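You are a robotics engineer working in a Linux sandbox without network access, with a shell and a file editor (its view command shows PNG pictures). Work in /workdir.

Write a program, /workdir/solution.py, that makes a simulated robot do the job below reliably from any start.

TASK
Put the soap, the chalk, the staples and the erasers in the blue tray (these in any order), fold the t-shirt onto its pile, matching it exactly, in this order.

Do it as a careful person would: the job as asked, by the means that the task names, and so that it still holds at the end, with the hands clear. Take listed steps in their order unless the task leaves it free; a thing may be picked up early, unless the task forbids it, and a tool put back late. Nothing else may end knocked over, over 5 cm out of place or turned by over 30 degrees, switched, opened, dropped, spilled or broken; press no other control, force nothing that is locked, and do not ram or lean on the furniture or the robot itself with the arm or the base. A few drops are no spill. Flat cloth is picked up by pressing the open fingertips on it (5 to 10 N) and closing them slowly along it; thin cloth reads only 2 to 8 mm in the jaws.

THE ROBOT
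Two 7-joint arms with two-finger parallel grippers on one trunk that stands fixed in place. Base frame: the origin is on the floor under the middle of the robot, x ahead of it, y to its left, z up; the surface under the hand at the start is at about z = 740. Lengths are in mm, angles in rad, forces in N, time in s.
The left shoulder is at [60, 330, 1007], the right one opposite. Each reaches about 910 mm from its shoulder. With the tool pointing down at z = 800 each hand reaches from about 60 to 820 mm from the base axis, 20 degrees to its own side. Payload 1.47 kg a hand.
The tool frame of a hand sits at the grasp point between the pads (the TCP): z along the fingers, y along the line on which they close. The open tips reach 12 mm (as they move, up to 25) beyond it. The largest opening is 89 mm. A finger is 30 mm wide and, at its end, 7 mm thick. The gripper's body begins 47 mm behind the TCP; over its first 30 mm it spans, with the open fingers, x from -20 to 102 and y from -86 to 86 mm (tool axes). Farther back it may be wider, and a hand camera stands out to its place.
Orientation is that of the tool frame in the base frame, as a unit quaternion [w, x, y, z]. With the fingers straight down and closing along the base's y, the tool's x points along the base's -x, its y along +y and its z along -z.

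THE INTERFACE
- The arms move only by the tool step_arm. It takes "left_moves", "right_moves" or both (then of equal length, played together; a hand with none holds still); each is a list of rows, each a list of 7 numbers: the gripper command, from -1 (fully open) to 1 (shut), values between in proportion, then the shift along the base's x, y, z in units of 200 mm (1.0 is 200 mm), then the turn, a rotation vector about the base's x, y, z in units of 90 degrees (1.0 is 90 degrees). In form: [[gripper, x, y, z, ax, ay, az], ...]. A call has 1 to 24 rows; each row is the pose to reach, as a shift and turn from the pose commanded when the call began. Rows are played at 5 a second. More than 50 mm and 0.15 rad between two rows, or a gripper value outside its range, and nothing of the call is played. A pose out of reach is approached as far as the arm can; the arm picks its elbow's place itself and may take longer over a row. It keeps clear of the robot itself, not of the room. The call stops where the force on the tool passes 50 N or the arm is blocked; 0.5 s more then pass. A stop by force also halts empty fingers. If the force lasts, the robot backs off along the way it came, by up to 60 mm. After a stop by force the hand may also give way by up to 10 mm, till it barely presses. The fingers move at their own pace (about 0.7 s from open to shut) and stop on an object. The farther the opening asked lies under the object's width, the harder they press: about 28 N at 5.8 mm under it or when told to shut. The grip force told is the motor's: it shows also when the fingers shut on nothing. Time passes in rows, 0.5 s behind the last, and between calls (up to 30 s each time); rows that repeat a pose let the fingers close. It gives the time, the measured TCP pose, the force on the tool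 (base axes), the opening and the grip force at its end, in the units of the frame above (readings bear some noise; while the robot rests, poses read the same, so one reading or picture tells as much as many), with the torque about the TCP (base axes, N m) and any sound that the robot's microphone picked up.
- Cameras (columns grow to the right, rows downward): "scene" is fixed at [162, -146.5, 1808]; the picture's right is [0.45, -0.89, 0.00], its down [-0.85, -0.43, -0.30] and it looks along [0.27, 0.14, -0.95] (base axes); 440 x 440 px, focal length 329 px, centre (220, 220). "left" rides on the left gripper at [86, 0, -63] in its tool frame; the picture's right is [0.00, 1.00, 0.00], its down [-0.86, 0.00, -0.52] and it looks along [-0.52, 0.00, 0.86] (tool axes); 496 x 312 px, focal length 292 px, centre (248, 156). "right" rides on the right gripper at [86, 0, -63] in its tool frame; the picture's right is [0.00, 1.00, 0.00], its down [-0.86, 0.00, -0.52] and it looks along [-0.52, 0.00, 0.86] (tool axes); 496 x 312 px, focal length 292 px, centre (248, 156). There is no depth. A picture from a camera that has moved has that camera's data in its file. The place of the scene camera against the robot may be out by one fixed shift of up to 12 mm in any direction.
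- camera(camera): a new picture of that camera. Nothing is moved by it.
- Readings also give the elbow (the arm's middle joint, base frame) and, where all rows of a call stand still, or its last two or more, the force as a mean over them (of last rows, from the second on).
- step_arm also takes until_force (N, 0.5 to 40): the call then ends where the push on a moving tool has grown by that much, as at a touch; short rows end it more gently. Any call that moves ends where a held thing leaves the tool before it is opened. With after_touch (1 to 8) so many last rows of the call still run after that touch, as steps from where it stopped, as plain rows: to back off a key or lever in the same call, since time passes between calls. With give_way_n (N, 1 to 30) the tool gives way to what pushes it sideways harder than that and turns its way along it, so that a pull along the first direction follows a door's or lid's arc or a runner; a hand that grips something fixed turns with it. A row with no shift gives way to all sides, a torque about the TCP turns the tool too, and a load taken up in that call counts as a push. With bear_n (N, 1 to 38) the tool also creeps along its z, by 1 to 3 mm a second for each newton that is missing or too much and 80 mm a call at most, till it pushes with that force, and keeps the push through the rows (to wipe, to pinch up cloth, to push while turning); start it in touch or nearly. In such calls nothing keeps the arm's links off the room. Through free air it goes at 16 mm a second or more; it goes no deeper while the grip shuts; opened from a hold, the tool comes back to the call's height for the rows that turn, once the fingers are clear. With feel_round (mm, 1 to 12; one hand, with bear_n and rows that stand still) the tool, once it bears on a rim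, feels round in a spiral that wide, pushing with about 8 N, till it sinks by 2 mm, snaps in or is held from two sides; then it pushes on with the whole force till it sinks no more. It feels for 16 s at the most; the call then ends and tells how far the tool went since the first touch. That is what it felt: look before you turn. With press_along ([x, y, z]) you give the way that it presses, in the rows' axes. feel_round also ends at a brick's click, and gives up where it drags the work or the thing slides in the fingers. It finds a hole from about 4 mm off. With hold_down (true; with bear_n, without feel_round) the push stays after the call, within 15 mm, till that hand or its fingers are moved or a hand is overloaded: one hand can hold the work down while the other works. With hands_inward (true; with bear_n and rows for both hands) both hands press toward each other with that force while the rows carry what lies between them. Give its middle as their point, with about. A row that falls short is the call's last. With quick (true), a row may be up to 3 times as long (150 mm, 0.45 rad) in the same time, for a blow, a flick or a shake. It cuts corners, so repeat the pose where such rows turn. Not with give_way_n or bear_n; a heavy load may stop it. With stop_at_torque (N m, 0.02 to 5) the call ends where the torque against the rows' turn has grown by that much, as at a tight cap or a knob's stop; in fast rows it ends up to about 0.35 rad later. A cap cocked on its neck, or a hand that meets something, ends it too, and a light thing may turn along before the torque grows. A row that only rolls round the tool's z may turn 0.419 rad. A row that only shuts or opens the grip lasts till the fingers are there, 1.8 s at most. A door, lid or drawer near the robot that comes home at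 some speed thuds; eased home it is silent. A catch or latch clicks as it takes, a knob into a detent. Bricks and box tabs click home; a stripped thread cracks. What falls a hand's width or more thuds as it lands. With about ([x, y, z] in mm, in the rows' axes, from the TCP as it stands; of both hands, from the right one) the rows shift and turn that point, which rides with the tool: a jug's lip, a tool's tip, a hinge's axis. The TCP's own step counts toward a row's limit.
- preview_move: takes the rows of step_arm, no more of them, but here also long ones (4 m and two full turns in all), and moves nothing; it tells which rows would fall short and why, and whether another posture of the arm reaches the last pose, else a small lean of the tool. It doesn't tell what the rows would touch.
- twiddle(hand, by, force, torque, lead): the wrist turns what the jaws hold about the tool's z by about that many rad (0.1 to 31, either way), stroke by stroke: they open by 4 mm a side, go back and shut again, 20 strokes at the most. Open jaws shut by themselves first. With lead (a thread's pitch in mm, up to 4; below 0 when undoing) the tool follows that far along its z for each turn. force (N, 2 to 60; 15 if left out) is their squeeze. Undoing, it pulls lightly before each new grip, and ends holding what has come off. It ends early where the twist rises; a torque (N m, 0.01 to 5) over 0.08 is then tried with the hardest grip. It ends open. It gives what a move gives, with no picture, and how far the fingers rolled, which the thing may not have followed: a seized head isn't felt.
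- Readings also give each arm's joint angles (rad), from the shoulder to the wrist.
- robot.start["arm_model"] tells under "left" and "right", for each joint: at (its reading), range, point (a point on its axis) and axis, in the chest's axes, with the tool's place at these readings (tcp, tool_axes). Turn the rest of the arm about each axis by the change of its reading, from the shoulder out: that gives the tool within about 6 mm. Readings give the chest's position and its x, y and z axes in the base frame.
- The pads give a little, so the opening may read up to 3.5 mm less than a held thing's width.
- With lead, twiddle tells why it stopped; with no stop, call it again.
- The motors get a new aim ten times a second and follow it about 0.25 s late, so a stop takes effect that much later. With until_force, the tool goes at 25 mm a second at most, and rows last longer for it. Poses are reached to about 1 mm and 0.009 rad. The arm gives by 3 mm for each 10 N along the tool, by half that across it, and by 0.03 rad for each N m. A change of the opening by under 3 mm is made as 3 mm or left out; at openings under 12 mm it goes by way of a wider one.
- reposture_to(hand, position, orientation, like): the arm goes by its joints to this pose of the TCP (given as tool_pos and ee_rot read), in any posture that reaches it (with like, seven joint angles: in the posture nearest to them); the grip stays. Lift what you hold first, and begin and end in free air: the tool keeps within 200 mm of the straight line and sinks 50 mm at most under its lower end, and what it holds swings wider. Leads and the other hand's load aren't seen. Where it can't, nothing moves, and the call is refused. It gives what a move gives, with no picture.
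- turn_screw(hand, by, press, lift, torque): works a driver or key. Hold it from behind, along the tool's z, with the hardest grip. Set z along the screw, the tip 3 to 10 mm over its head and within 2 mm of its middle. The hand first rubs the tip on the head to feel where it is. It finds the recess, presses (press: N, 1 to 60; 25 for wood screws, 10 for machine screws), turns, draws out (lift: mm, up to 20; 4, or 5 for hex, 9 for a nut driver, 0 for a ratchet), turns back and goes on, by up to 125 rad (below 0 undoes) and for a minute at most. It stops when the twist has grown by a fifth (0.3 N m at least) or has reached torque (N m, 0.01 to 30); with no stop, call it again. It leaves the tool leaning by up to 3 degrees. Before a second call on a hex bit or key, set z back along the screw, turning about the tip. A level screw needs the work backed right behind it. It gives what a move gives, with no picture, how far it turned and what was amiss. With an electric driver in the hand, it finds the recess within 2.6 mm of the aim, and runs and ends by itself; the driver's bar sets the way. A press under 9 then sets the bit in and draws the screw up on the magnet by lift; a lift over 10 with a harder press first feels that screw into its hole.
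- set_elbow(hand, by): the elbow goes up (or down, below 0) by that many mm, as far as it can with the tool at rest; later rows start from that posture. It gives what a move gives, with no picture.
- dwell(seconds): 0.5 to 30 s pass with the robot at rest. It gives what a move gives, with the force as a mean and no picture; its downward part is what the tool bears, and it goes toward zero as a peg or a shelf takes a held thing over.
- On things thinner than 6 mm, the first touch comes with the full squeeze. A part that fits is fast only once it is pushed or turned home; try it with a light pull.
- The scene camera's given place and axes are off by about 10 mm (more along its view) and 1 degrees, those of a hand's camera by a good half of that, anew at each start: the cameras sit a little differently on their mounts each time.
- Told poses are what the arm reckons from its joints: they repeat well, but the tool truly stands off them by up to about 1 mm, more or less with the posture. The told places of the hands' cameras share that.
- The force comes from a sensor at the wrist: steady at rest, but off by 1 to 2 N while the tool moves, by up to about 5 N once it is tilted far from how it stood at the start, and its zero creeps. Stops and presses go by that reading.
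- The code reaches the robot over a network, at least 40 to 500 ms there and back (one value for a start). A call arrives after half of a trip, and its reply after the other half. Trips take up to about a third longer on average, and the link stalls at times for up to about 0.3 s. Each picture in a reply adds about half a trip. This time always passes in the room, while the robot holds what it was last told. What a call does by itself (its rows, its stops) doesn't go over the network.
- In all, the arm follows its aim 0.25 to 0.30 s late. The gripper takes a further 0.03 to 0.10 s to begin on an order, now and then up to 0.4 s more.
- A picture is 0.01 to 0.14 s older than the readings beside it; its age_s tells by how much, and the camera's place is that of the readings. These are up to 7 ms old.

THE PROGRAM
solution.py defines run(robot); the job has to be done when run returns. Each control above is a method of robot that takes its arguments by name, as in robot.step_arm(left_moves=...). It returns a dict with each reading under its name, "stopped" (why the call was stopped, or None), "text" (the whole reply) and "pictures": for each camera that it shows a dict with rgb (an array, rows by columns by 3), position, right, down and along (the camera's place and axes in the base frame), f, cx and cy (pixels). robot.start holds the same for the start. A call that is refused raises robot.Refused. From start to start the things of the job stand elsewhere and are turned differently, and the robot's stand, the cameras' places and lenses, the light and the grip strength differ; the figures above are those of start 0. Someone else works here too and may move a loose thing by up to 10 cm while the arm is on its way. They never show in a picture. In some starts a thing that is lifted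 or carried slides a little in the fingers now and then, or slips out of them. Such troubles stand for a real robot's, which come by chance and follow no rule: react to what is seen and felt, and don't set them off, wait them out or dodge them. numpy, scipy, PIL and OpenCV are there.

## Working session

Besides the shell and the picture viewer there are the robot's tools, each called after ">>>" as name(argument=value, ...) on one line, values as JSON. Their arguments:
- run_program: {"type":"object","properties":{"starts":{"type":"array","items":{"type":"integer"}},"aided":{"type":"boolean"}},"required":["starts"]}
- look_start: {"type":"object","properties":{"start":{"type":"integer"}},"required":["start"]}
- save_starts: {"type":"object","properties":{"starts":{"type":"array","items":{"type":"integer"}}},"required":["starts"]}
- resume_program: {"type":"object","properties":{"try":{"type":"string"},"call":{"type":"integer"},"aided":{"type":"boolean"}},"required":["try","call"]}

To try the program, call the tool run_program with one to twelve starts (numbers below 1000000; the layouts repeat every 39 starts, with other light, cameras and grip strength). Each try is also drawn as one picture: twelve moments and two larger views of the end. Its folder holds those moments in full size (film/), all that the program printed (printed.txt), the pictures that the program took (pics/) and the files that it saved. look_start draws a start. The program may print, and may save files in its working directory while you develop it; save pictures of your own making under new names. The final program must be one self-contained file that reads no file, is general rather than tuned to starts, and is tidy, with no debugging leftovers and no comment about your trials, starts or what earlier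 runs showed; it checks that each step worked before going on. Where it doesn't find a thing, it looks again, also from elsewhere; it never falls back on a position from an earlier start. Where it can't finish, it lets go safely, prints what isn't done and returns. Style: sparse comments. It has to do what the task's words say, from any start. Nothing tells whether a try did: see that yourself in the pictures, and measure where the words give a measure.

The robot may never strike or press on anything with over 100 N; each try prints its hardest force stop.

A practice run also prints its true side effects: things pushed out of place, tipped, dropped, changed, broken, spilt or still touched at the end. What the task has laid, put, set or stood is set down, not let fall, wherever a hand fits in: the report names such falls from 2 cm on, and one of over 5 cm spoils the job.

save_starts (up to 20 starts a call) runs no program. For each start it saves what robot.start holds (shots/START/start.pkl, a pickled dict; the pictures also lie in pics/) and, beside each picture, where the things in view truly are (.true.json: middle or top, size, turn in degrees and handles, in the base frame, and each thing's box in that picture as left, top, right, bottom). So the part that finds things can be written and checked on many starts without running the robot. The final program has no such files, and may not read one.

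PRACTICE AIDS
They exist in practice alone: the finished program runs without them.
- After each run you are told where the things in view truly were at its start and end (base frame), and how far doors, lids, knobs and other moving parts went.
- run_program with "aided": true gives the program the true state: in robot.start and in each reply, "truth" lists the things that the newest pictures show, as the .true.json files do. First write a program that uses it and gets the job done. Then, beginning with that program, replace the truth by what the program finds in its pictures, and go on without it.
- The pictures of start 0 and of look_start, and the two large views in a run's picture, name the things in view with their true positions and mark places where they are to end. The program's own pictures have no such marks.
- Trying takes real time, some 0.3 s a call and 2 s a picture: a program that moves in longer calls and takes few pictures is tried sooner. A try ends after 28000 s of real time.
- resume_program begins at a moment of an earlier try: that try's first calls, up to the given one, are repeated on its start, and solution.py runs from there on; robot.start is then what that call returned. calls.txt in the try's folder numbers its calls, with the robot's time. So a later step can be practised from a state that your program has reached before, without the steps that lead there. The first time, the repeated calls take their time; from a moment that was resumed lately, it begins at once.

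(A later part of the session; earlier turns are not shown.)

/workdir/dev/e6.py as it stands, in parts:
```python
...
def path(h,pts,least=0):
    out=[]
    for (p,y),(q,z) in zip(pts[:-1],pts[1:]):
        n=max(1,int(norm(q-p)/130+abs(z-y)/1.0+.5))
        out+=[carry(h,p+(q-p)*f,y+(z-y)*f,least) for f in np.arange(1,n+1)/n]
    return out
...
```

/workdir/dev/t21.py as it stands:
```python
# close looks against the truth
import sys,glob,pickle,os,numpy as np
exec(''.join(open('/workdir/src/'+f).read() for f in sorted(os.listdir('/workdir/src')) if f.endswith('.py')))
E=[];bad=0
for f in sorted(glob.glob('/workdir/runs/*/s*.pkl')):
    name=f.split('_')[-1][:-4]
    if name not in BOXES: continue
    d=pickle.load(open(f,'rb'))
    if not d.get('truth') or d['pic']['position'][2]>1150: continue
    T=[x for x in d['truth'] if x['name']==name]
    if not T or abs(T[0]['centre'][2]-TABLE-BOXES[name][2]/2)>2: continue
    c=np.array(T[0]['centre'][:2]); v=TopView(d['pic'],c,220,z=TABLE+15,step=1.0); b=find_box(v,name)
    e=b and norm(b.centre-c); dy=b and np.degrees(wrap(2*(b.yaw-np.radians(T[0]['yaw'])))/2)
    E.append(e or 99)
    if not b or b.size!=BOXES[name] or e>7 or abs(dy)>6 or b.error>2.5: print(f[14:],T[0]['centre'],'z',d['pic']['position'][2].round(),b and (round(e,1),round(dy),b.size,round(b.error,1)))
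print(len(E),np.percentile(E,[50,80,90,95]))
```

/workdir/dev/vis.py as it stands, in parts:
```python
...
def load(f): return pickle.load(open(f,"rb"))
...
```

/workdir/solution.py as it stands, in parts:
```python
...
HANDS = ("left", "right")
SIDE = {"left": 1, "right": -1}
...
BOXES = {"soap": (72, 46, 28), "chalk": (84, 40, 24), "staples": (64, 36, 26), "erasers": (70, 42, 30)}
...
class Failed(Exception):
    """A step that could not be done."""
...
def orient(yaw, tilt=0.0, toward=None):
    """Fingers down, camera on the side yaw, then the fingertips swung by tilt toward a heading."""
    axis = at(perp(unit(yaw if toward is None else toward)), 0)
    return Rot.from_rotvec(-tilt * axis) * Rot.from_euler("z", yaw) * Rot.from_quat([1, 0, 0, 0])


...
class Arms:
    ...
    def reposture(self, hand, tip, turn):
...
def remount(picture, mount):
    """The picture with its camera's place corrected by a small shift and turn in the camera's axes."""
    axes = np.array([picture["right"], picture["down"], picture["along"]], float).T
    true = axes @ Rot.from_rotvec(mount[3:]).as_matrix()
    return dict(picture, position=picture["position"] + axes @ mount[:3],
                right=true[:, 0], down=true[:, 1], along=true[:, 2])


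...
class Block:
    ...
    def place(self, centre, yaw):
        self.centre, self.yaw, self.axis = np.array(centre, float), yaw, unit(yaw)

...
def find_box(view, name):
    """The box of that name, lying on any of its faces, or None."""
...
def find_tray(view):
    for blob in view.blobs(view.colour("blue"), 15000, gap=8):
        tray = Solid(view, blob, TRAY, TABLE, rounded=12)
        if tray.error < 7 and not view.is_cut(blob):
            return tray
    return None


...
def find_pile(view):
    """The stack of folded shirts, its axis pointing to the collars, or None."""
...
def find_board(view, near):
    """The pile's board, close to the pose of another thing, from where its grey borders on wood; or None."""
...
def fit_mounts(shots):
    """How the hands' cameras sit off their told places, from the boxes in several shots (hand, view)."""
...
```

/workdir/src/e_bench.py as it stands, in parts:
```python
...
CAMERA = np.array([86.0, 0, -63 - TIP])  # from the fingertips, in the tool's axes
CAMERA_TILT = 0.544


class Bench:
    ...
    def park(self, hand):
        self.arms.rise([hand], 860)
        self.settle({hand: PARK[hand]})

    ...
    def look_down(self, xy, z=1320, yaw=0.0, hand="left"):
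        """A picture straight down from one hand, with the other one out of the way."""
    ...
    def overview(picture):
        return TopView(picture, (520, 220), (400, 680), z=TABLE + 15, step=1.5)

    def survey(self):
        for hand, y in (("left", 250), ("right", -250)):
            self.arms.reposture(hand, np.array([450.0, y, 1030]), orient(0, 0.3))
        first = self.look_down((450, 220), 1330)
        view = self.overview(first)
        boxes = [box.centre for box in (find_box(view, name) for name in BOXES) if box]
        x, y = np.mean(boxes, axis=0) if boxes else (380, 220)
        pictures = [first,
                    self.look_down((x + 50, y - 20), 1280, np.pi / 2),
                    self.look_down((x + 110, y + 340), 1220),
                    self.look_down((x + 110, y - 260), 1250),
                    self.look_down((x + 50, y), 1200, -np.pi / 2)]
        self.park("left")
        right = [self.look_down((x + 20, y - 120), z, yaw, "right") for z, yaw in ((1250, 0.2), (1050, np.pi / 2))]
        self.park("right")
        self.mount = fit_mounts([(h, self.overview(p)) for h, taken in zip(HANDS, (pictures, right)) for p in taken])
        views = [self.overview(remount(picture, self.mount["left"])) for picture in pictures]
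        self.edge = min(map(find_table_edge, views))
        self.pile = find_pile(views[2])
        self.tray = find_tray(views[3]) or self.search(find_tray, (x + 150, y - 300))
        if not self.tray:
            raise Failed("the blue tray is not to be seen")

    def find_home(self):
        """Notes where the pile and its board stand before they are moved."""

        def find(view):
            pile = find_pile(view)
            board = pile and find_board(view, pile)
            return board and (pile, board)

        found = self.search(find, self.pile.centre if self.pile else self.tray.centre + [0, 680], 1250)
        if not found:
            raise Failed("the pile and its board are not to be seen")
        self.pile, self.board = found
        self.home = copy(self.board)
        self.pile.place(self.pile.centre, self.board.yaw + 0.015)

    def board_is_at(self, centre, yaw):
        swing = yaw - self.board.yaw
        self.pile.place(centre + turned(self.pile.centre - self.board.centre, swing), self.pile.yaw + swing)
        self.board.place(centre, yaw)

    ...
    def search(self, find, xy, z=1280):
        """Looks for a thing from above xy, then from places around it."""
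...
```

>>> resume_program(try="019_start13", call=27, aided=true)

```text
start 13: the program ran to its end; ended at 200 s after 81 calls; force stops 0; side effects: none; picture: runs/021_start13/film.png
truly, at the start (base frame, mm): soap middle [328.0, 471.0, 754.0], turned -106.0 degrees; soft tray top [478.0, -30.0, 744.0], turned -91.0 degrees; chalk middle [362.0, 358.0, 752.0], turned -67.0 degrees; staples middle [291.0, 216.0, 753.0], turned -71.0 degrees; erasers middle [312.0, 107.0, 755.0], turned -94.0 degrees; teal t-shirt middle [547.0, 304.0, 772.0], its own corners (two of the hem, then the upper outer ends) [[626.0, 308.0, 741.0], [554.0, 299.0, 741.0], [498.0, 402.0, 741.0], [602.0, 227.0, 741.0]], the middle of its top edge [463.0, 326.0, 745.0], 20% lying open; blue tray middle [478.0, -30.0, 755.0], turned -91.0 degrees; soft goods tote middle [662.0, -240.0, 785.0], turned -90.0 degrees
truly, at the end (base frame, mm): soap middle [447.0, -27.0, 758.0], turned -91.0 degrees; soft tray top [477.0, -30.0, 744.0], turned -91.0 degrees; chalk middle [382.0, -26.0, 756.0], turned -92.0 degrees; staples middle [511.0, -37.0, 757.0], turned -91.0 degrees; erasers middle [571.0, -36.0, 759.0], turned -91.0 degrees; teal t-shirt middle [547.0, 304.0, 772.0], its own corners (two of the hem, then the upper outer ends) [[626.0, 308.0, 741.0], [554.0, 299.0, 741.0], [498.0, 402.0, 741.0], [602.0, 227.0, 741.0]], the middle of its top edge [463.0, 326.0, 745.0], 20% lying open; soft goods tote middle [662.0, -240.0, 785.0], turned -90.0 degrees; blue tray middle [477.0, -30.0, 755.0], turned -91.0 degrees
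```

```bash
cd /workdir; cut -c1-300 runs/021_start13/log.txt; grep -E "seen|erasers ->" runs/020_start13/log.txt | head -5;  python3 dev/t21.py > v/t21.txt;  grep -E "^02" v/t21.txt
```

```text
[105|94] {'left': array([-1.07, -2.57, -1.37, -0.01,  0.  ,  0.  ]), 'right': array([ -3.99, -12.07, -17.19,  -0.02,  -0.01,  -0.  ])}
[124|109]    seen [306.89  59.51] 1.47 (70, 42, 30) 0.6 drag to [294.89  59.51]
[133|115]    bear r:[298, 60, 770] F[1.8, 0.1, 4.6] o0.0
[136|116] erasers -> None
[139|118]    seen [298.81  60.68] 1.47 (70, 42, 30) 0.3 drag to None
[162|132] erasers -> [572.28 -29.37]
[170|137]    seen [287.84 223.56] -1.23 (64, 36, 26) 1.3 drag to None
[193|151] staples -> [514.3  -28.06]
[203|158]    seen [362.89 358.37] -1.19 (84, 40, 24) 0.7 drag to None
[227|172] chalk -> [384.33 -25.13]
[237|181]    repost left True [0.843, -1.257, -1.028, 2.567, -0.953, 1.581, -1.515] [0.37, -0.723, -0.813, 2.669, -0.576, 1.093, -1.89]
[238|182]    seen [328.36 470.33] 1.29 (72, 46, 28) 0.8 drag to None
[261|196] soap -> [446.31 -26.52]
[266|200] boxes -> None
[83|54]    seen [312.34 109.63] 1.51 (70, 42, 30) 0.4 drag to None
[106|68] erasers -> [572.64 -29.47]
[115|74]    seen [290.63 219.21] -1.26 (64, 36, 26) 1.0 drag to None
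[151|97]    seen [362.59 360.61] -1.17 (84, 40, 24) 0.8 drag to None
[195|122]    seen [329.26 472.78] 1.29 (72, 46, 28) 0.7 drag to None
020_start21/s010_right_erasers.pkl [413.0, 46.0, 755.0] z 939.0 (8.9, 0, (70, 42, 30), 1.6)
020_start21/s012_right_staples.pkl [402.0, 158.0, 753.0] z 938.0 (7.2, 1, (64, 36, 26), 1.5)
020_start37/s012_right_staples.pkl [269.0, 36.0, 753.0] z 928.0 (7.7, 0, (64, 36, 26), 0.9)
020_start37/s014_right_chalk.pkl [272.0, 150.0, 752.0] z 930.0 (8.2, -1, (84, 40, 24), 1.4)
020_start37/s016_right_soap.pkl [256.0, 283.0, 754.0] z 929.0 (9.5, 0, (72, 46, 28), 1.3)
021_start13/s009_right_erasers.pkl [306.0, 52.0, 755.0] z 943.0 (7.7, 0, (70, 42, 30), 0.4)
021_start13/s010_right_erasers.pkl [299.0, 53.0, 755.0] z 940.0 (7.8, 0, (70, 42, 30), 0.5)
021_start13/s012_right_staples.pkl [291.0, 216.0, 753.0] z 943.0 (9.0, 0, (64, 36, 26), 1.3)
```

View /workdir/runs/020_start4/film.png

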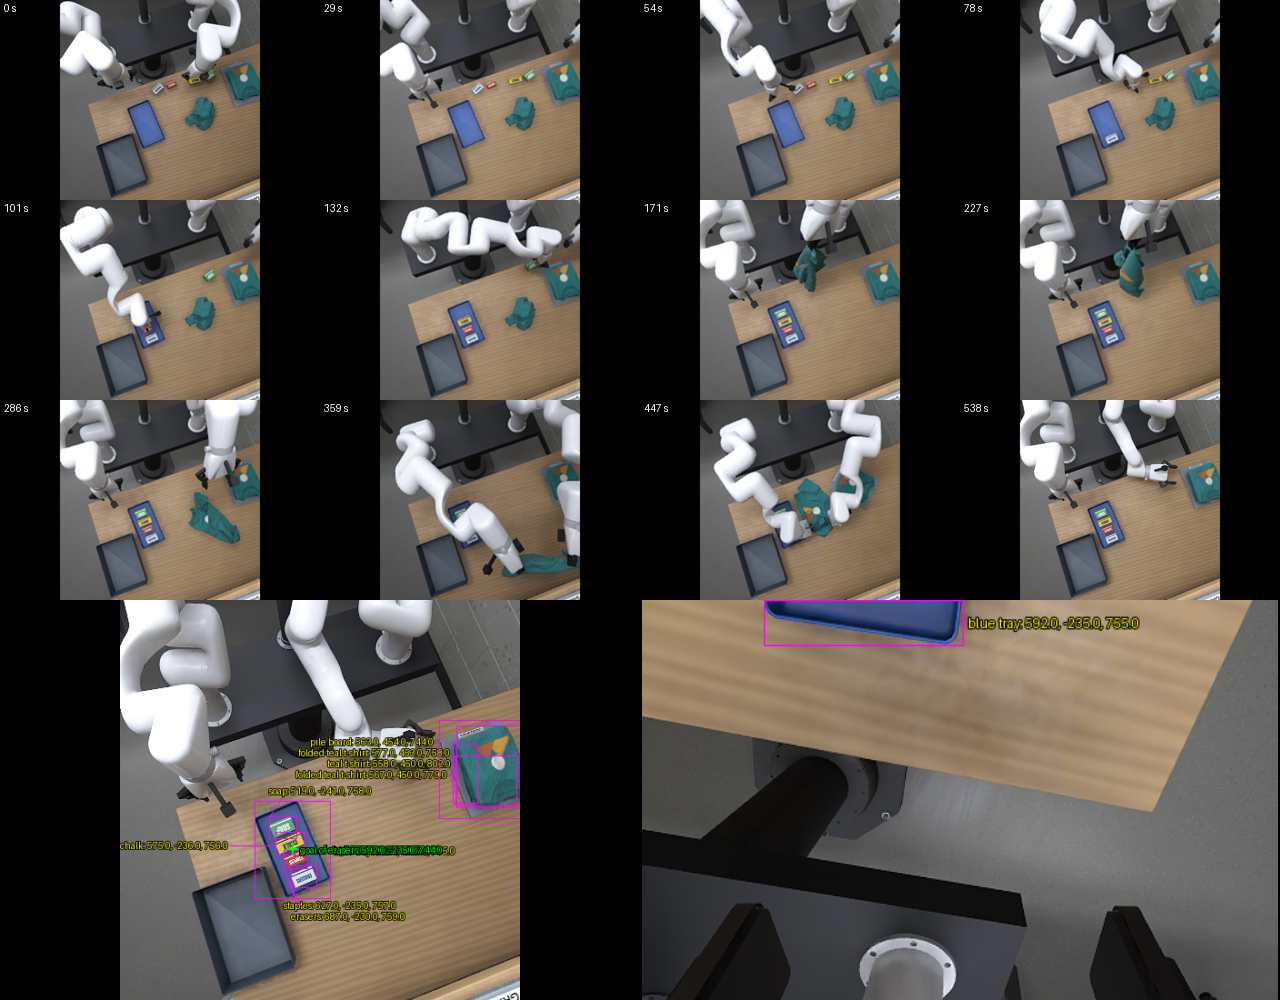

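```bash
cd /workdir; ls runs/020_start4/film runs/020_start4/pics | head -40; python3 -c "
import pickle,glob
d=pickle.load(open(sorted(glob.glob('runs/020_start4/*_end.pkl'))[0],'rb'))
for x in d['truth']:
    if 'shirt' in x['name'] or 'pile' in x['name']: print(x)
"; cat $(ls runs/020_start4/pics/*.json | tail -1)
```

```text
runs/020_start4/film:
00_0s.png
01_29s.png
02_54s.png
03_78s.png
04_101s.png
05_132s.png
06_171s.png
07_227s.png
08_286s.png
09_359s.png
10_447s.png
11_538s.png

runs/020_start4/pics:
000_left.json
000_left.png
000_right.json
000_right.png
000_scene.json
000_scene.png
005_left.json
005_left.png
008_left.json
008_left.png
010_left.json
010_left.png
013_left.json
013_left.png
015_left.json
015_left.png
019_right.json
019_right.png
024_right.json
024_right.png
029_left.json
029_left.png
034_right.json
034_right.png
040_right.json
{'name': 'teal t-shirt', 'centre': [558.0, 450.0, 802.0], 'corners': [[467.0, 539.0, 806.0], [459.0, 368.0, 808.0], [669.0, 361.0, 807.0], [675.0, 539.0, 790.0]], 'top_z': 823.0, 'own_corners': [[622.0, 435.0, 791.0], [620.0, 394.0, 804.0], [591.0, 460.0, 804.0], [582.0, 416.0, 791.0]], 'lies_open': 0.28, 'neck': [676.0, 454.0, 791.0]}
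{'name': 'folded teal t-shirt', 'centre': [567.0, 450.0, 779.0], 'size': [189.0, 229.0, 21.0], 'yaw': -90.0, 'tilt': 0, 'foot_top_z': [769.0, 790.0]}
{'name': 'folded teal t-shirt', 'centre': [577.0, 453.0, 758.0], 'size': [189.0, 229.0, 21.0], 'yaw': -93.0, 'tilt': 0, 'foot_top_z': [746.0, 770.0]}
{'name': 'pile board', 'centre': [563.0, 454.0, 744.0], 'size': [220.0, 280.0, 8.0], 'yaw': -92.0, 'tilt': 0, 'foot_top_z': [740.0, 748.0]}
{"position": [435.0, 189.8, 958.5], "right": [0.8902, -0.4557, 0.0015], "down": [-0.2279, -0.4479, -0.8646], "along": [0.3947, 0.7692, -0.5025], "f": 292.3, "cx": 248.0, "cy": 156.0, "age_s": 0.025}
```

```bash
cd /workdir; python3 - <<'E'
import sys; sys.path.insert(0,'dev'); from ed import sub
s=open('src/e_bench.py').read()
a=s.index('    def survey(self):'); b=s.index('    def board_is_at(')
s=s[:a]+'''    def survey(self):
        """Looks over the table from several places, which also tells how the hands' cameras are mounted."""
        for hand in HANDS:
            self.arms.reposture(hand, np.array([450.0, 250 * SIDE[hand], 1030]), orient(0, 0.3))
        pictures = [self.look_down(AHEAD, 1330)]
        view = self.overview(pictures[0])
        boxes = filter(None, (find_box(view, name) for name in BOXES))
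        middle = np.mean([box.centre for box in boxes] or [AHEAD], axis=0)
        left, right = middle + [110, 340], middle + [110, -260]
        pictures += [self.look_down(middle + [50, -20], 1280, np.pi / 2),
                     self.look_down(left, 1220),
                     self.look_down(right, 1250),
                     self.look_down(middle + [50, 0], 1200, -np.pi / 2)]
        self.park("left")
        others = [self.look_down(middle + [20, -120], z, yaw, "right") for z, yaw in ((1250, 0.2), (1050, np.pi / 2))]
        self.park("right")
        self.mount = fit_mounts([(hand, self.overview(p)) for hand, taken in zip(HANDS, (pictures, others)) for p in taken])
        views = [self.overview(remount(picture, self.mount["left"])) for picture in pictures]
        self.edge = min(map(find_table_edge, views))
        self.pile = find_pile(views[2]) or self.search(find_pile, left)
        self.tray = find_tray(views[3]) or self.search(find_tray, right)
        if not self.tray:
            raise Failed("the blue tray is not to be seen")

    def find_home(self):
        """Notes where the pile and its board stand before they are moved."""

        def find(view):
            pile = find_pile(view)
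            board = pile and find_board(view, pile)
            return board and (pile, board)

        found = self.pile and self.search(find, self.pile.centre, 1250)
        if not found:
            raise Failed("the pile and its board are not to be seen")
        self.pile, self.board = found
        self.home = copy(self.board)
        self.pile.place(self.pile.centre, self.board.yaw + 0.015)

'''+s[b:]
s=s.replace('CAMERA_TILT = 0.544\n','CAMERA_TILT = 0.544\nAHEAD = (450, 220)  # where the left hand looks first\n')
open('src/e_bench.py','w').write(s)
E
cat src/[a-k]_*.py > solution.py; python3 - <<'E'
import ast,re
src=open('/workdir/solution.py').read(); t=ast.parse(src)
names=[n.name for n in ast.walk(t) if isinstance(n,(ast.FunctionDef,ast.ClassDef))]+[x.id for n in t.body if isinstance(n,ast.Assign) for tt in n.targets for x in ast.walk(tt) if isinstance(x,ast.Name)]
print([n for n in names if len(re.findall(r'\b'+n+r'\b',src))<2])
attrs={n.attr for n in ast.walk(t) if isinstance(n,ast.Attribute) and isinstance(n.ctx,ast.Store)}; loads={n.attr for n in ast.walk(t) if isinstance(n,ast.Attribute) and isinstance(n.ctx,ast.Load)}
print(attrs-loads)
for f in ast.walk(t):
    if isinstance(f,ast.FunctionDef):
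        st={n.id for n in ast.walk(f) if isinstance(n,ast.Name) and isinstance(n.ctx,ast.Store)}|{a.arg for a in f.args.args}; ld={n.id for n in ast.walk(f) if isinstance(n,ast.Name) and isinstance(n.ctx,ast.Load)}
        if st-ld-{'_','self'}: print(f.name,st-ld)
print([(i+1,len(l)) for i,l in enumerate(src.split('\n')) if len(l)>124], len(src.split('\n')))
print(re.findall(r'\n{4,}|[^\n]\n\n?(?:def|class) ',src))
E
grep -n "grep -v" /dev/null; grep -h "mount" runs/020_start21/log.txt | cut -c1-200
```

```text
['run']
set()
[(448, 126), (967, 125), (1055, 125), (1188, 132), (1388, 131)] 1473
['y\n\ndef ', 'g\n\ndef ', 'g\n\ndef ', 'b\n\ndef ']
[221|129] mount [ -3.9    4.25 -17.97   0.    -0.01   0.01] [13.    0.43 -4.94  0.   -0.02 -0.  ] edge 287.95172417863307 pile [0. 0.] 0 tray [525.98 -87.29] 0.021954065530185085
```

```bash
cd /workdir; ls; wc -l solution.py src/*; cat src/[a-k]_*.py | diff - solution.py && echo same
```

```text
__pycache__
dev
pics
runs
shots
solution.py
src
start0
v
  1472 solution.py
    76 src/a_head.py
   154 src/b_arms.py
   224 src/c_see.py
    93 src/d_outline.py
   108 src/e_bench.py
   186 src/f_boxes.py
   190 src/g_hold.py
   138 src/h_spread.py
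   113 src/i_board.py
   163 src/j_fold.py
    27 src/k_run.py
  2944 total
same
```

```bash
cd /workdir; sed -n 1,520p solution.py
```

```text
"""Puts four boxes into the blue tray, then spreads, folds and stacks the t-shirt.

Lengths are in mm and angles in rad, in the base frame.
"""
from copy import copy
from itertools import count, product

import cv2
import numpy as np
from scipy import ndimage as ndi
from scipy.optimize import least_squares
from scipy.spatial.transform import Rotation as Rot

HANDS = ("left", "right")
SIDE = {"left": 1, "right": -1}
SHOULDER = {"left": np.array([60.0, 330, 1007]), "right": np.array([60.0, -330, 1007])}
TIP = 24.0  # shut fingertips beyond the TCP
WRIST_REACH = 628.0
TABLE = 740.0
PATIENCE = 2600.0  # s after which the shirt is given up

BOXES = {"soap": (72, 46, 28), "chalk": (84, 40, 24), "staples": (64, 36, 26), "erasers": (70, 42, 30)}
TRAY = (270, 150, 30)
BOARD = (280, 220, 8)
FOLDED = (229, 189, 21)
PILE_TOP = TABLE + 50


class Failed(Exception):
    """A step that could not be done."""


# ---------------------------------------------------------------- geometry

def wrap(a):
    return (a + np.pi) % (2 * np.pi) - np.pi


def nearest_half_turn(a, ref):
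    return ref + wrap(2 * (a - ref)) / 2


def at(xy, z):
    return np.array([xy[0], xy[1], z], float)


def unit(a):
    return np.array([np.cos(a), np.sin(a)])


def angle(v):
    return float(np.arctan2(v[1], v[0]))


def norm(v):
    return float(np.linalg.norm(v))


def hat(v):
    return np.asarray(v, float) / max(norm(v), 1e-9)


def perp(v):
    return np.array([-v[1], v[0]])


def turned(v, a):
    return v[0] * unit(a) + v[1] * perp(unit(a))


def cuboid(centre, yaw, size, foot):
    u = unit(yaw)
    return np.array([at(centre + i * u * size[0] / 2 + j * perp(u) * size[1] / 2, foot + k * size[2])
                     for k in (0, 1) for i, j in ((1, 1), (-1, 1), (-1, -1), (1, -1))])


# ---------------------------------------------------------------- moving

def bearing(hand, p):
    return angle(np.asarray(p[:2]) - SHOULDER[hand][:2])


def radius(hand, p):
    return norm(np.asarray(p[:2]) - SHOULDER[hand][:2])


def orient(yaw, tilt=0.0, toward=None):
    """Fingers down, camera on the side yaw, then the fingertips swung by tilt toward a heading."""
    axis = at(perp(unit(yaw if toward is None else toward)), 0)
    return Rot.from_rotvec(-tilt * axis) * Rot.from_euler("z", yaw) * Rot.from_quat([1, 0, 0, 0])


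def shoulder_to_wrist(hand, tip, turn):
    return np.asarray(tip) - turn.apply([0, 0, 247 + TIP]) - SHOULDER[hand]


def in_reach(hand, tip, turn):
    wrist = turn.inv().apply(shoulder_to_wrist(hand, tip, turn))
    return np.hypot(wrist[2], norm(wrist[:2]) - 76) < WRIST_REACH


def reaching(hand, tip, turn, least=0.0):
    """The pose at tip, leaning outward from turn by no more than the arm's reach demands."""
    axis = at(perp(unit(bearing(hand, tip))), 0)
    for tilt in np.arange(least, 1.2, 0.02):
        leaning = Rot.from_rotvec(-tilt * axis) * turn
        if in_reach(hand, tip, leaning):
            break
    return np.array(tip, float), leaning


def upright(hand, tip, yaw):
    return reaching(hand, tip, orient(yaw))


def level_grasp(hand, tip, yaw, freedom):
    """The yaw and tilt nearest to the wish at which both fingertips meet the table, or None."""
    options = []
    for change in np.arange(-freedom, freedom + 0.01, 0.1):
        outward = np.cos(yaw + change - bearing(hand, tip)) > 0
        for tilt in np.arange(0, 0.8, 0.04) if outward else -np.arange(0, 0.4, 0.04):
            if in_reach(hand, tip, orient(yaw + change, tilt)):
                options.append((abs(change) + 1.2 * abs(tilt), yaw + change, tilt))
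                break
    return min(options)[1:] if options else None


def subdivide(keys, steps):
    """Rows between the keys, so that no entry changes by more than its step."""
    keys = np.array(keys, float)
    rows = []
    for a, b in zip(keys[:-1], keys[1:]):
        n = max(1, int(np.ceil(np.max(abs(b - a) / steps))))
        rows += [a + (b - a) * k / n for k in range(1, n + 1)]
    return rows


class Arms:
    """Moves the hands through waypoints (fingertip, orientation, opening); None keeps the former value."""

    def __init__(self, robot):
        self.robot, self.state = robot, robot.start
        self.gap = {hand: 89.0 for hand in HANDS}
        self.sync()

    def sync(self):
        self.tcp = {h: np.array(self.state[h + "_tool_pos"], float) for h in HANDS}
        self.turn = {h: Rot.from_quat(np.roll(self.state[h + "_ee_rot"], -1)) for h in HANDS}

    def tip(self, hand):
        return self.tcp[hand] + self.turn[hand].apply([0, 0, TIP])

    def opening(self, hand):
        return self.state[hand + "_opening"]

    def go(self, routes, step=46.0, pause=0, **options):
        """Tells whether the whole way was played."""
        now = {h: (self.tip(h), self.turn[h], self.gap[h]) for h in routes}
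        rows = {h: [] for h in routes}
        for k in range(max(map(len, routes.values()))):
            goal, n = {}, 1
            for h, route in routes.items():
                wish = tuple(route[min(k, len(route) - 1)]) + (None,) * 2
                goal[h] = tuple(old if new is None else new for old, new in zip(now[h], wish))
                swing = (goal[h][1] * now[h][1].inv()).magnitude()
                n = max(n, int(np.ceil((norm(goal[h][0] - now[h][0]) + TIP * swing) / step)), int(np.ceil(swing / 0.145)))
            for h in routes:
                (p, start, _), (q, end, gap) = now[h], goal[h]
                for f in np.arange(1, n + 1) / n:
                    turn = Rot.from_rotvec((end * start.inv()).as_rotvec() * f) * start
                    rows[h].append((p + f * (q - p) - turn.apply([0, 0, TIP]), turn, gap))
            now = goal
        return self.play({h: r + r[-1:] * pause for h, r in rows.items()}, options)

    def play(self, rows, options):
        for first in range(0, max(map(len, rows.values())), 24):
            moves = {}
            for h in rows:
                part = rows[h][first:first + 24]
                moves[h + "_moves"] = [[float(v) for v in (np.clip(1 - gap / 44.5, -1, 1), *(p - self.tcp[h]) / 200,
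                                                           *(turn * self.turn[h].inv()).as_rotvec() / (np.pi / 2))]
                                       for p, turn, gap in part]
                self.tcp[h], self.turn[h], self.gap[h] = part[-1]
            try:
                self.state = self.robot.step_arm(**moves, **options)
                cut_short = self.state["stopped"] or "out of reach" in self.state["text"]
            except self.robot.Refused:
                cut_short = True
            if cut_short or options:
                self.sync()
            if cut_short:
                return False
        return True

    def grip(self, hands, gap, **options):
        return self.go({h: [(None, None, gap)] for h in hands}, **options)

    def rise(self, hands, z):
        low = [h for h in hands if self.tip(h)[2] < z - 5]
        return not low or self.go({h: [reaching(h, at(self.tip(h), z), self.turn[h])] for h in low})

    def reposture(self, hand, tip, turn):
        heading = bearing(hand, tip)
        roll = wrap(angle(turn.apply([0, 1.0, 0])) + np.pi / 2 - heading)
        elbow_up = [-SIDE[hand] * heading, 0.0, 0.0, 1.8, 0.0, 1.2, SIDE[hand] * float(roll)]
        try:
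            self.state = self.robot.reposture_to(
                hand=hand, position=[float(v) for v in tip - turn.apply([0, 0, TIP])],
                orientation=[float(v) for v in np.roll(turn.as_quat(), 1)], like=elbow_up)
        except self.robot.Refused:
            return False
        self.sync()
        return not self.state["stopped"]

    def is_cramped(self, hand):
        joints = self.state[hand + "_joint angles"]
        return abs(joints[2]) > 1.1 or abs(joints[4]) > 1.4 or joints[5] < 0.3

    def ease(self, hands):
        """Gives cramped arms an easy posture at the pose they have, in free air."""
        for h in filter(self.is_cramped, hands):
            pose = self.tip(h), self.turn[h]
            self.rise([h], 900)
            self.reposture(h, *reaching(h, at(pose[0], max(pose[0][2], 880)), pose[1]))
            self.go({h: [pose]})

    def picture(self, hand):
        return self.robot.camera(camera=hand)["pictures"][hand]


# ---------------------------------------------------------------- seeing

def remount(picture, mount):
    """The picture with its camera's place corrected by a small shift and turn in the camera's axes."""
    axes = np.array([picture["right"], picture["down"], picture["along"]], float).T
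    true = axes @ Rot.from_rotvec(mount[3:]).as_matrix()
    return dict(picture, position=picture["position"] + axes @ mount[:3],
                right=true[:, 0], down=true[:, 1], along=true[:, 2])


def project(picture, points):
    d = np.asarray(points, float) - picture["position"]
    depth = np.maximum(d @ picture["along"], 1.0)
    return np.stack([picture["cx"] + picture["f"] * (d @ picture["right"]) / depth,
                     picture["cy"] + picture["f"] * (d @ picture["down"]) / depth], -1)


def disc(radius):
    n = 2 * int(round(radius)) + 1
    return cv2.getStructuringElement(cv2.MORPH_ELLIPSE, (n, n))


class TopView:
    """A picture laid onto a level plane, with colours taken relative to the table's wood."""

    def __init__(self, picture, centre, half, z=TABLE + 5, step=2.0):
        self.picture, self.z, self.step = picture, z, step
        half = np.broadcast_to(half, 2)
        self.origin = np.asarray(centre[:2], float) - half
        self.xy = self.origin + step * np.stack(np.meshgrid(*[np.arange(2 * h / step) for h in half], indexing="ij"), -1)
        rgb = cv2.GaussianBlur(picture["rgb"].astype(np.float32), (0, 0), 0.7) + 4
        r, g, b = np.log(rgb).transpose(2, 0, 1)
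        tone = np.dstack([r - g, b - g, g])
        wood = (r - g > 0.1) & (r - g < 0.5) & (b - g < -0.15) & (b - g > -0.6) & (g > 3.8)
        tone -= np.median(tone[wood], axis=0) if wood.sum() > 2000 else np.float32([0.22, -0.34, 4.7])
        fingers = (tone[..., 2] < -0.8) & (tone[..., 0] > -0.33) & (tone[..., 1] < 0.5)
        fingers[:int(0.62 * len(fingers))] = False
        clear = ~ndi.binary_dilation(ndi.binary_opening(fingers, disc(4)), iterations=2)
        uv = project(picture, np.dstack([self.xy, np.full(self.xy.shape[:2], z)])).astype(np.float32) - 0.5
        self.seen = cv2.remap(clear.astype(np.uint8), uv, None, cv2.INTER_NEAREST) > 0
        self.red, self.blue, self.light = cv2.remap(tone, uv, None, cv2.INTER_LINEAR).transpose(2, 0, 1)

    def colour(self, name):
        r, b, light = self.red, self.blue, self.light
        return self.seen & {
            "wood": lambda: (abs(r) < 0.1) & (abs(b) < 0.13) & (light > -0.9),
            "teal": lambda: (r < -0.42) & (b > -0.2 * r - 0.02) & (b < 0.48),
            "orange": lambda: (r > 0.04) & (b < -0.12) & (r - b > 0.4),
            "white": lambda: (r > -0.32) & (r < -0.09) & (b > 0.14) & (b < 0.45) & (light > -0.2),
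            "grey": lambda: (r > -0.42) & (r < -0.15) & (b > 0.2) & (b < 0.6),
            "blue": lambda: (b > 0.55) & (r < -0.25),
            "soap": lambda: (r < -0.3) & (b < 0.12),
            "chalk": lambda: (b < -0.2) & (r < 0.0) & (r > -0.3),
            "staples": lambda: (r > 0.2) & (b > 0.0),
        }[name]()

    def onto(self, points):
        """Where points in space appear on the plane."""
        eye = self.picture["position"]
        d = np.asarray(points, float) - eye
        return eye[:2] + d[..., :2] * (self.z - eye[2]) / d[..., 2:]

    def raised(self, xy, z):
        """Where something that appears at xy lies if its height is z."""
        eye = self.picture["position"]
        return eye[:2] + (xy - eye[:2]) * (z - eye[2]) / (self.z - eye[2])

    def area_of(self, corners):
        cells = np.round((self.onto(corners) - self.origin)[:, ::-1] / self.step).astype(np.int32)
        return cv2.fillConvexPoly(np.zeros(self.seen.shape, np.uint8), cv2.convexHull(cells), 1) > 0

    def blobs(self, mask, least, gap=0.0):
        """Connected parts of at least so many square mm, largest first."""
        mask = mask.astype(np.uint8)
        if gap:
            mask = cv2.morphologyEx(mask, cv2.MORPH_CLOSE, disc(gap / 2 / self.step))
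        labels, _ = ndi.label(cv2.morphologyEx(mask, cv2.MORPH_OPEN, disc(max(1, 2 / self.step))))
        areas = np.bincount(labels.ravel())[1:] * self.step ** 2
        return [labels == i + 1 for i in np.argsort(-areas) if areas[i] >= least]

    def is_cut(self, blob):
        return bool((ndi.binary_dilation(blob, iterations=2) & ~ndi.binary_erosion(self.seen)).any())


class Block:
    """A thing of a given size that stands at a height."""

    def __init__(self, centre, yaw, size, foot):
        self.size, self.foot = size, foot
        self.place(centre, yaw)

    def place(self, centre, yaw):
        self.centre, self.yaw, self.axis = np.array(centre, float), yaw, unit(yaw)

    def corners(self, margin=0.0):
        size = (self.size[0] + 2 * margin, self.size[1] + 2 * margin, self.size[2])
        return cuboid(self.centre, self.yaw, size, self.foot)

    def local(self, points):
        return (np.asarray(points)[..., :2] - self.centre) @ np.array([self.axis, perp(self.axis)]).T

    def beyond(self, points):
        """How far each point lies outside the outline."""
        return (abs(self.local(points)) - np.array(self.size[:2]) / 2).max(-1)


class Solid(Block):
    """The block whose outline best fits a blob."""

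    WAYS = np.array([unit(a) for a in np.arange(32) * np.pi / 16]).T

    def __init__(self, view, blob, size, foot, rounded=0.0):
        points = view.xy[blob]
        extent = (points @ self.WAYS).max(0) + view.step / 2
        _, (w, h), degrees = cv2.minAreaRect(points.astype(np.float32))
        guess = [*view.raised(points.mean(0), foot + size[2] / 2), np.radians(degrees + (90 if h > w else 0))]
        core = (size[0] - 2 * rounded, size[1] - 2 * rounded, size[2])

        def misfit(q):
            beyond = view.onto(cuboid(q[:2], q[2], core, foot)) @ self.WAYS + rounded - extent
            top, whole = beyond[4:].max(0), beyond.max(0)  # a shaded side may be missing from the blob
            return np.where(abs(top) < abs(whole), top, whole)

        fit = least_squares(misfit, guess, loss="soft_l1", f_scale=2.0, x_scale=[1, 1, 0.02])
        super().__init__(fit.x[:2], nearest_half_turn(fit.x[2], 0.0), size, foot)
        self.error = float(np.sqrt(np.mean(fit.fun ** 2)))


def find_box(view, name):
    """The box of that name, lying on any of its faces, or None."""
    a, b, c = BOXES[name]
    found = []
    masks = [view.colour("white"), view.colour("white") & (view.light > 0.08)] if name == "erasers" else [view.colour(name)]
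    for blob in (blob for mask in masks for blob in view.blobs(mask, 500, gap=14)):
        if blob.sum() * view.step ** 2 > 9000:
            continue
        if name == "erasers" and (view.blue[ndi.binary_fill_holes(blob)] > 0.42).mean() < 0.02:
            continue
        ways_up = [((a, b, c), 3.7)] if view.is_cut(blob) else [((a, b, c), 0.0), ((a, c, b), 1.0), ((b, c, a), 2.0)]
        for size, doubt in ways_up:
            box = Solid(view, blob, size, TABLE)
            found.append((box.error + doubt, box))
    error, box = min(found, key=lambda f: f[0], default=(np.inf, None))
    return box if error < 5.5 else None


def find_tray(view):
    for blob in view.blobs(view.colour("blue"), 15000, gap=8):
        tray = Solid(view, blob, TRAY, TABLE, rounded=12)
        if tray.error < 7 and not view.is_cut(blob):
            return tray
    return None


def find_print(view, cloth):
    """The middle of the printed sun and the way from the hills to it (toward the collar), or None."""
    suns = view.blobs(view.colour("white") & cloth, 500)
    hills = view.colour("orange") & cloth
    if not suns or hills.sum() * view.step ** 2 < 900:
        return None
    sun = view.xy[suns[0]].mean(0)
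    return sun, hat(sun - view.xy[hills].mean(0))


def find_pile(view):
    """The stack of folded shirts, its axis pointing to the collars, or None."""
    for blob in view.blobs(view.colour("teal") | view.colour("orange"), 25000, gap=8):
        blob = ndi.binary_fill_holes(blob)
        pile = Solid(view, blob, (FOLDED[0] + 4, FOLDED[1], 15), PILE_TOP - 22, rounded=35)
        mark = find_print(view, blob)
        if mark and pile.error < 11 and not view.is_cut(blob):
            pile.place(pile.centre, nearest_half_turn(pile.yaw, angle(mark[1])))
            return pile
    return None


def find_board(view, near):
    """The pile's board, close to the pose of another thing, from where its grey borders on wood; or None."""
    reach = disc(2.5 / view.step).astype(bool)
    border = ndi.binary_dilation(view.colour("grey"), reach) & ndi.binary_dilation(view.colour("wood"), reach)
    points = view.raised(view.xy[border & view.area_of(cuboid(near.centre, near.yaw, (370, 300, 0), TABLE))], TABLE + 6)

    def beyond(q):
        return Block(q[:2], q[2], BOARD, TABLE).beyond(points)

    if len(points) < 200:
        return None
    q = [*near.centre, near.yaw]
    for scale in (12.0, 4.0, 2.0):
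        q = least_squares(beyond, q, loss="cauchy", f_scale=scale, x_scale=[1, 1, 0.01]).x
    board = Block(q[:2], q[2], BOARD, TABLE)
    on_rim = board.local(points[abs(beyond(q)) < 3.5])
    return board if len(np.unique(on_rim // 10, axis=0)) > 55 else None


def find_table_edge(view):
    """The least x at which the table is seen."""
    wood = view.blobs(view.colour("wood"), 0)[0]
    first = view.xy[wood.argmax(0)[wood.any(0)], 0]
    return float(np.percentile(view.raised(first, TABLE)[:, 0], 12))


def fit_mounts(shots):
    """How the hands' cameras sit off their told places, from the boxes in several shots (hand, view)."""
    sightings = []
    for (hand, view), (i, name) in product(shots, enumerate(BOXES)):
        box = find_box(view, name)
        if box:
            sightings.append((HANDS.index(hand), i, view.picture, at(box.centre, TABLE + box.size[2] / 2)))
    spread = np.array([4.0] * 3 + [0.007] * 3)

    def misfit(q):
        mounts, places = q[:12].reshape(2, 6) * spread, q[12:].reshape(-1, 2)
        errors = [project(remount(picture, mounts[k]), at(places[i], point[2])) - project(picture, point)
                  for k, i, picture, point in sightings]
        return np.concatenate([np.ravel(errors) / 0.4, q[:12] / 2])

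    places = [np.median([point[:2] for _, j, _, point in sightings if j == i] or [(0, 0)], axis=0) for i in range(len(BOXES))]
    q = np.concatenate([np.zeros(12), np.ravel(places)])
    for loss in ("soft_l1", "cauchy"):
        q = least_squares(misfit, q, loss=loss, f_scale=2.0).x
    return dict(zip(HANDS, q[:12].reshape(2, 6) * spread))


class Outline:
    """The shirt as it lies: its rim every 2 mm anticlockwise, the outward normals and its print."""

    def __init__(self, view, cloth):
        self.view, self.cloth = view, cloth
        self.points = view.xy[cloth]
        self.centre, self.area = self.points.mean(0), cloth.sum() * view.step ** 2
        cells = max(cv2.findContours(cloth.astype(np.uint8), cv2.RETR_EXTERNAL, cv2.CHAIN_APPROX_NONE)[0], key=len)[:, 0]
        rim = ndi.gaussian_filter1d(view.xy[cells[:, 1], cells[:, 0]], 1.5, axis=0, mode="wrap")
        if np.sum(rim[:, 0] * np.roll(rim[:, 1], -1) - rim[:, 1] * np.roll(rim[:, 0], -1)) < 0:
            rim = rim[::-1]
        rim = np.vstack([rim, rim[:1]])
        length = np.r_[0, np.cumsum(np.linalg.norm(np.diff(rim, axis=0), axis=1))]
        self.rim = np.stack([np.interp(np.arange(0, length[-1], 2.0), length, rim[:, k]) for k in (0, 1)], 1)
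        way = np.roll(self.rim, -7, 0) - np.roll(self.rim, 7, 0)
        self.normal = np.stack([way[:, 1], -way[:, 0]], 1) / np.linalg.norm(way, axis=1)[:, None]
        self.mark = find_print(view, cloth)
        self.hills = view.xy[view.colour("orange") & cloth]

    def point(self, i):
        return self.rim[i % len(self.rim)]

    def farthest(self, p):
        return int(np.argmax(np.linalg.norm(self.rim - p, axis=1)))

    def frame(self, origin, up):
        """The cloth's points as distances along up and to the left of it."""
        return ((self.points - origin) @ np.array([up, perp(up)]).T).T

    def feet(self, up):
        """The left and the right lower corner of the printed hills."""
        return [self.hills[np.argmax(self.hills @ (s * perp(up) - 0.7 * up))] for s in (1, -1)]

    def end_of(self, origin, way):
        """The last point of cloth on the line through origin."""
        along, aside = self.frame(origin, way)
        return origin + way * along[abs(aside) < 6].max(initial=0)

    def match(self, halves, length, depths, sides):
        """The rim indices of the ends of the stretch most like a pattern, and how unlike it is.

        The pattern gives, each with a tolerance: the distance of the ends, the depths between them
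        and the angles at which the rim goes on for so many steps.
        """
        rim = self.rim @ [1, 1j]
        i, k = np.arange(len(rim))[:, None], np.arange(*halves)

        def on(j):
            return rim[j % len(rim)]

        a, b = on(i - k), on(i + k)
        chord = (b - a) / abs(b - a)
        traits = [(abs(b - a) - length[0]) / length[1]]
        traits += [(((on(i + j * k // 2) - a) / chord).imag - depth) / depths[1] for j, depth in zip((-1, 0, 1), depths[0])]
        for n in sides[2]:
            traits += [(np.angle((on(i + k + n) - b) / chord) - sides[0]) / sides[1],
                       (np.angle((a - on(i - k - n)) / chord) + sides[0]) / sides[1]]
        unlike = np.sqrt(np.mean(np.square(traits), axis=0))
        middle, half = np.unravel_index(unlike.argmin(), unlike.shape)
        return middle + k[half], middle - k[half], unlike.min()

    def collar(self):
        """The rim index of the middle of the neck's notch, or None."""
        left, right, unlike = self.match((21, 33), (103, 6), ((8.5, 11.5, 8.5), 2.5), (0.52, 0.15, (8, 30)))
        return (left + right) // 2 if self.area > 55000 and unlike < (1.7 if self.area > 90000 else 1.35) else None
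```

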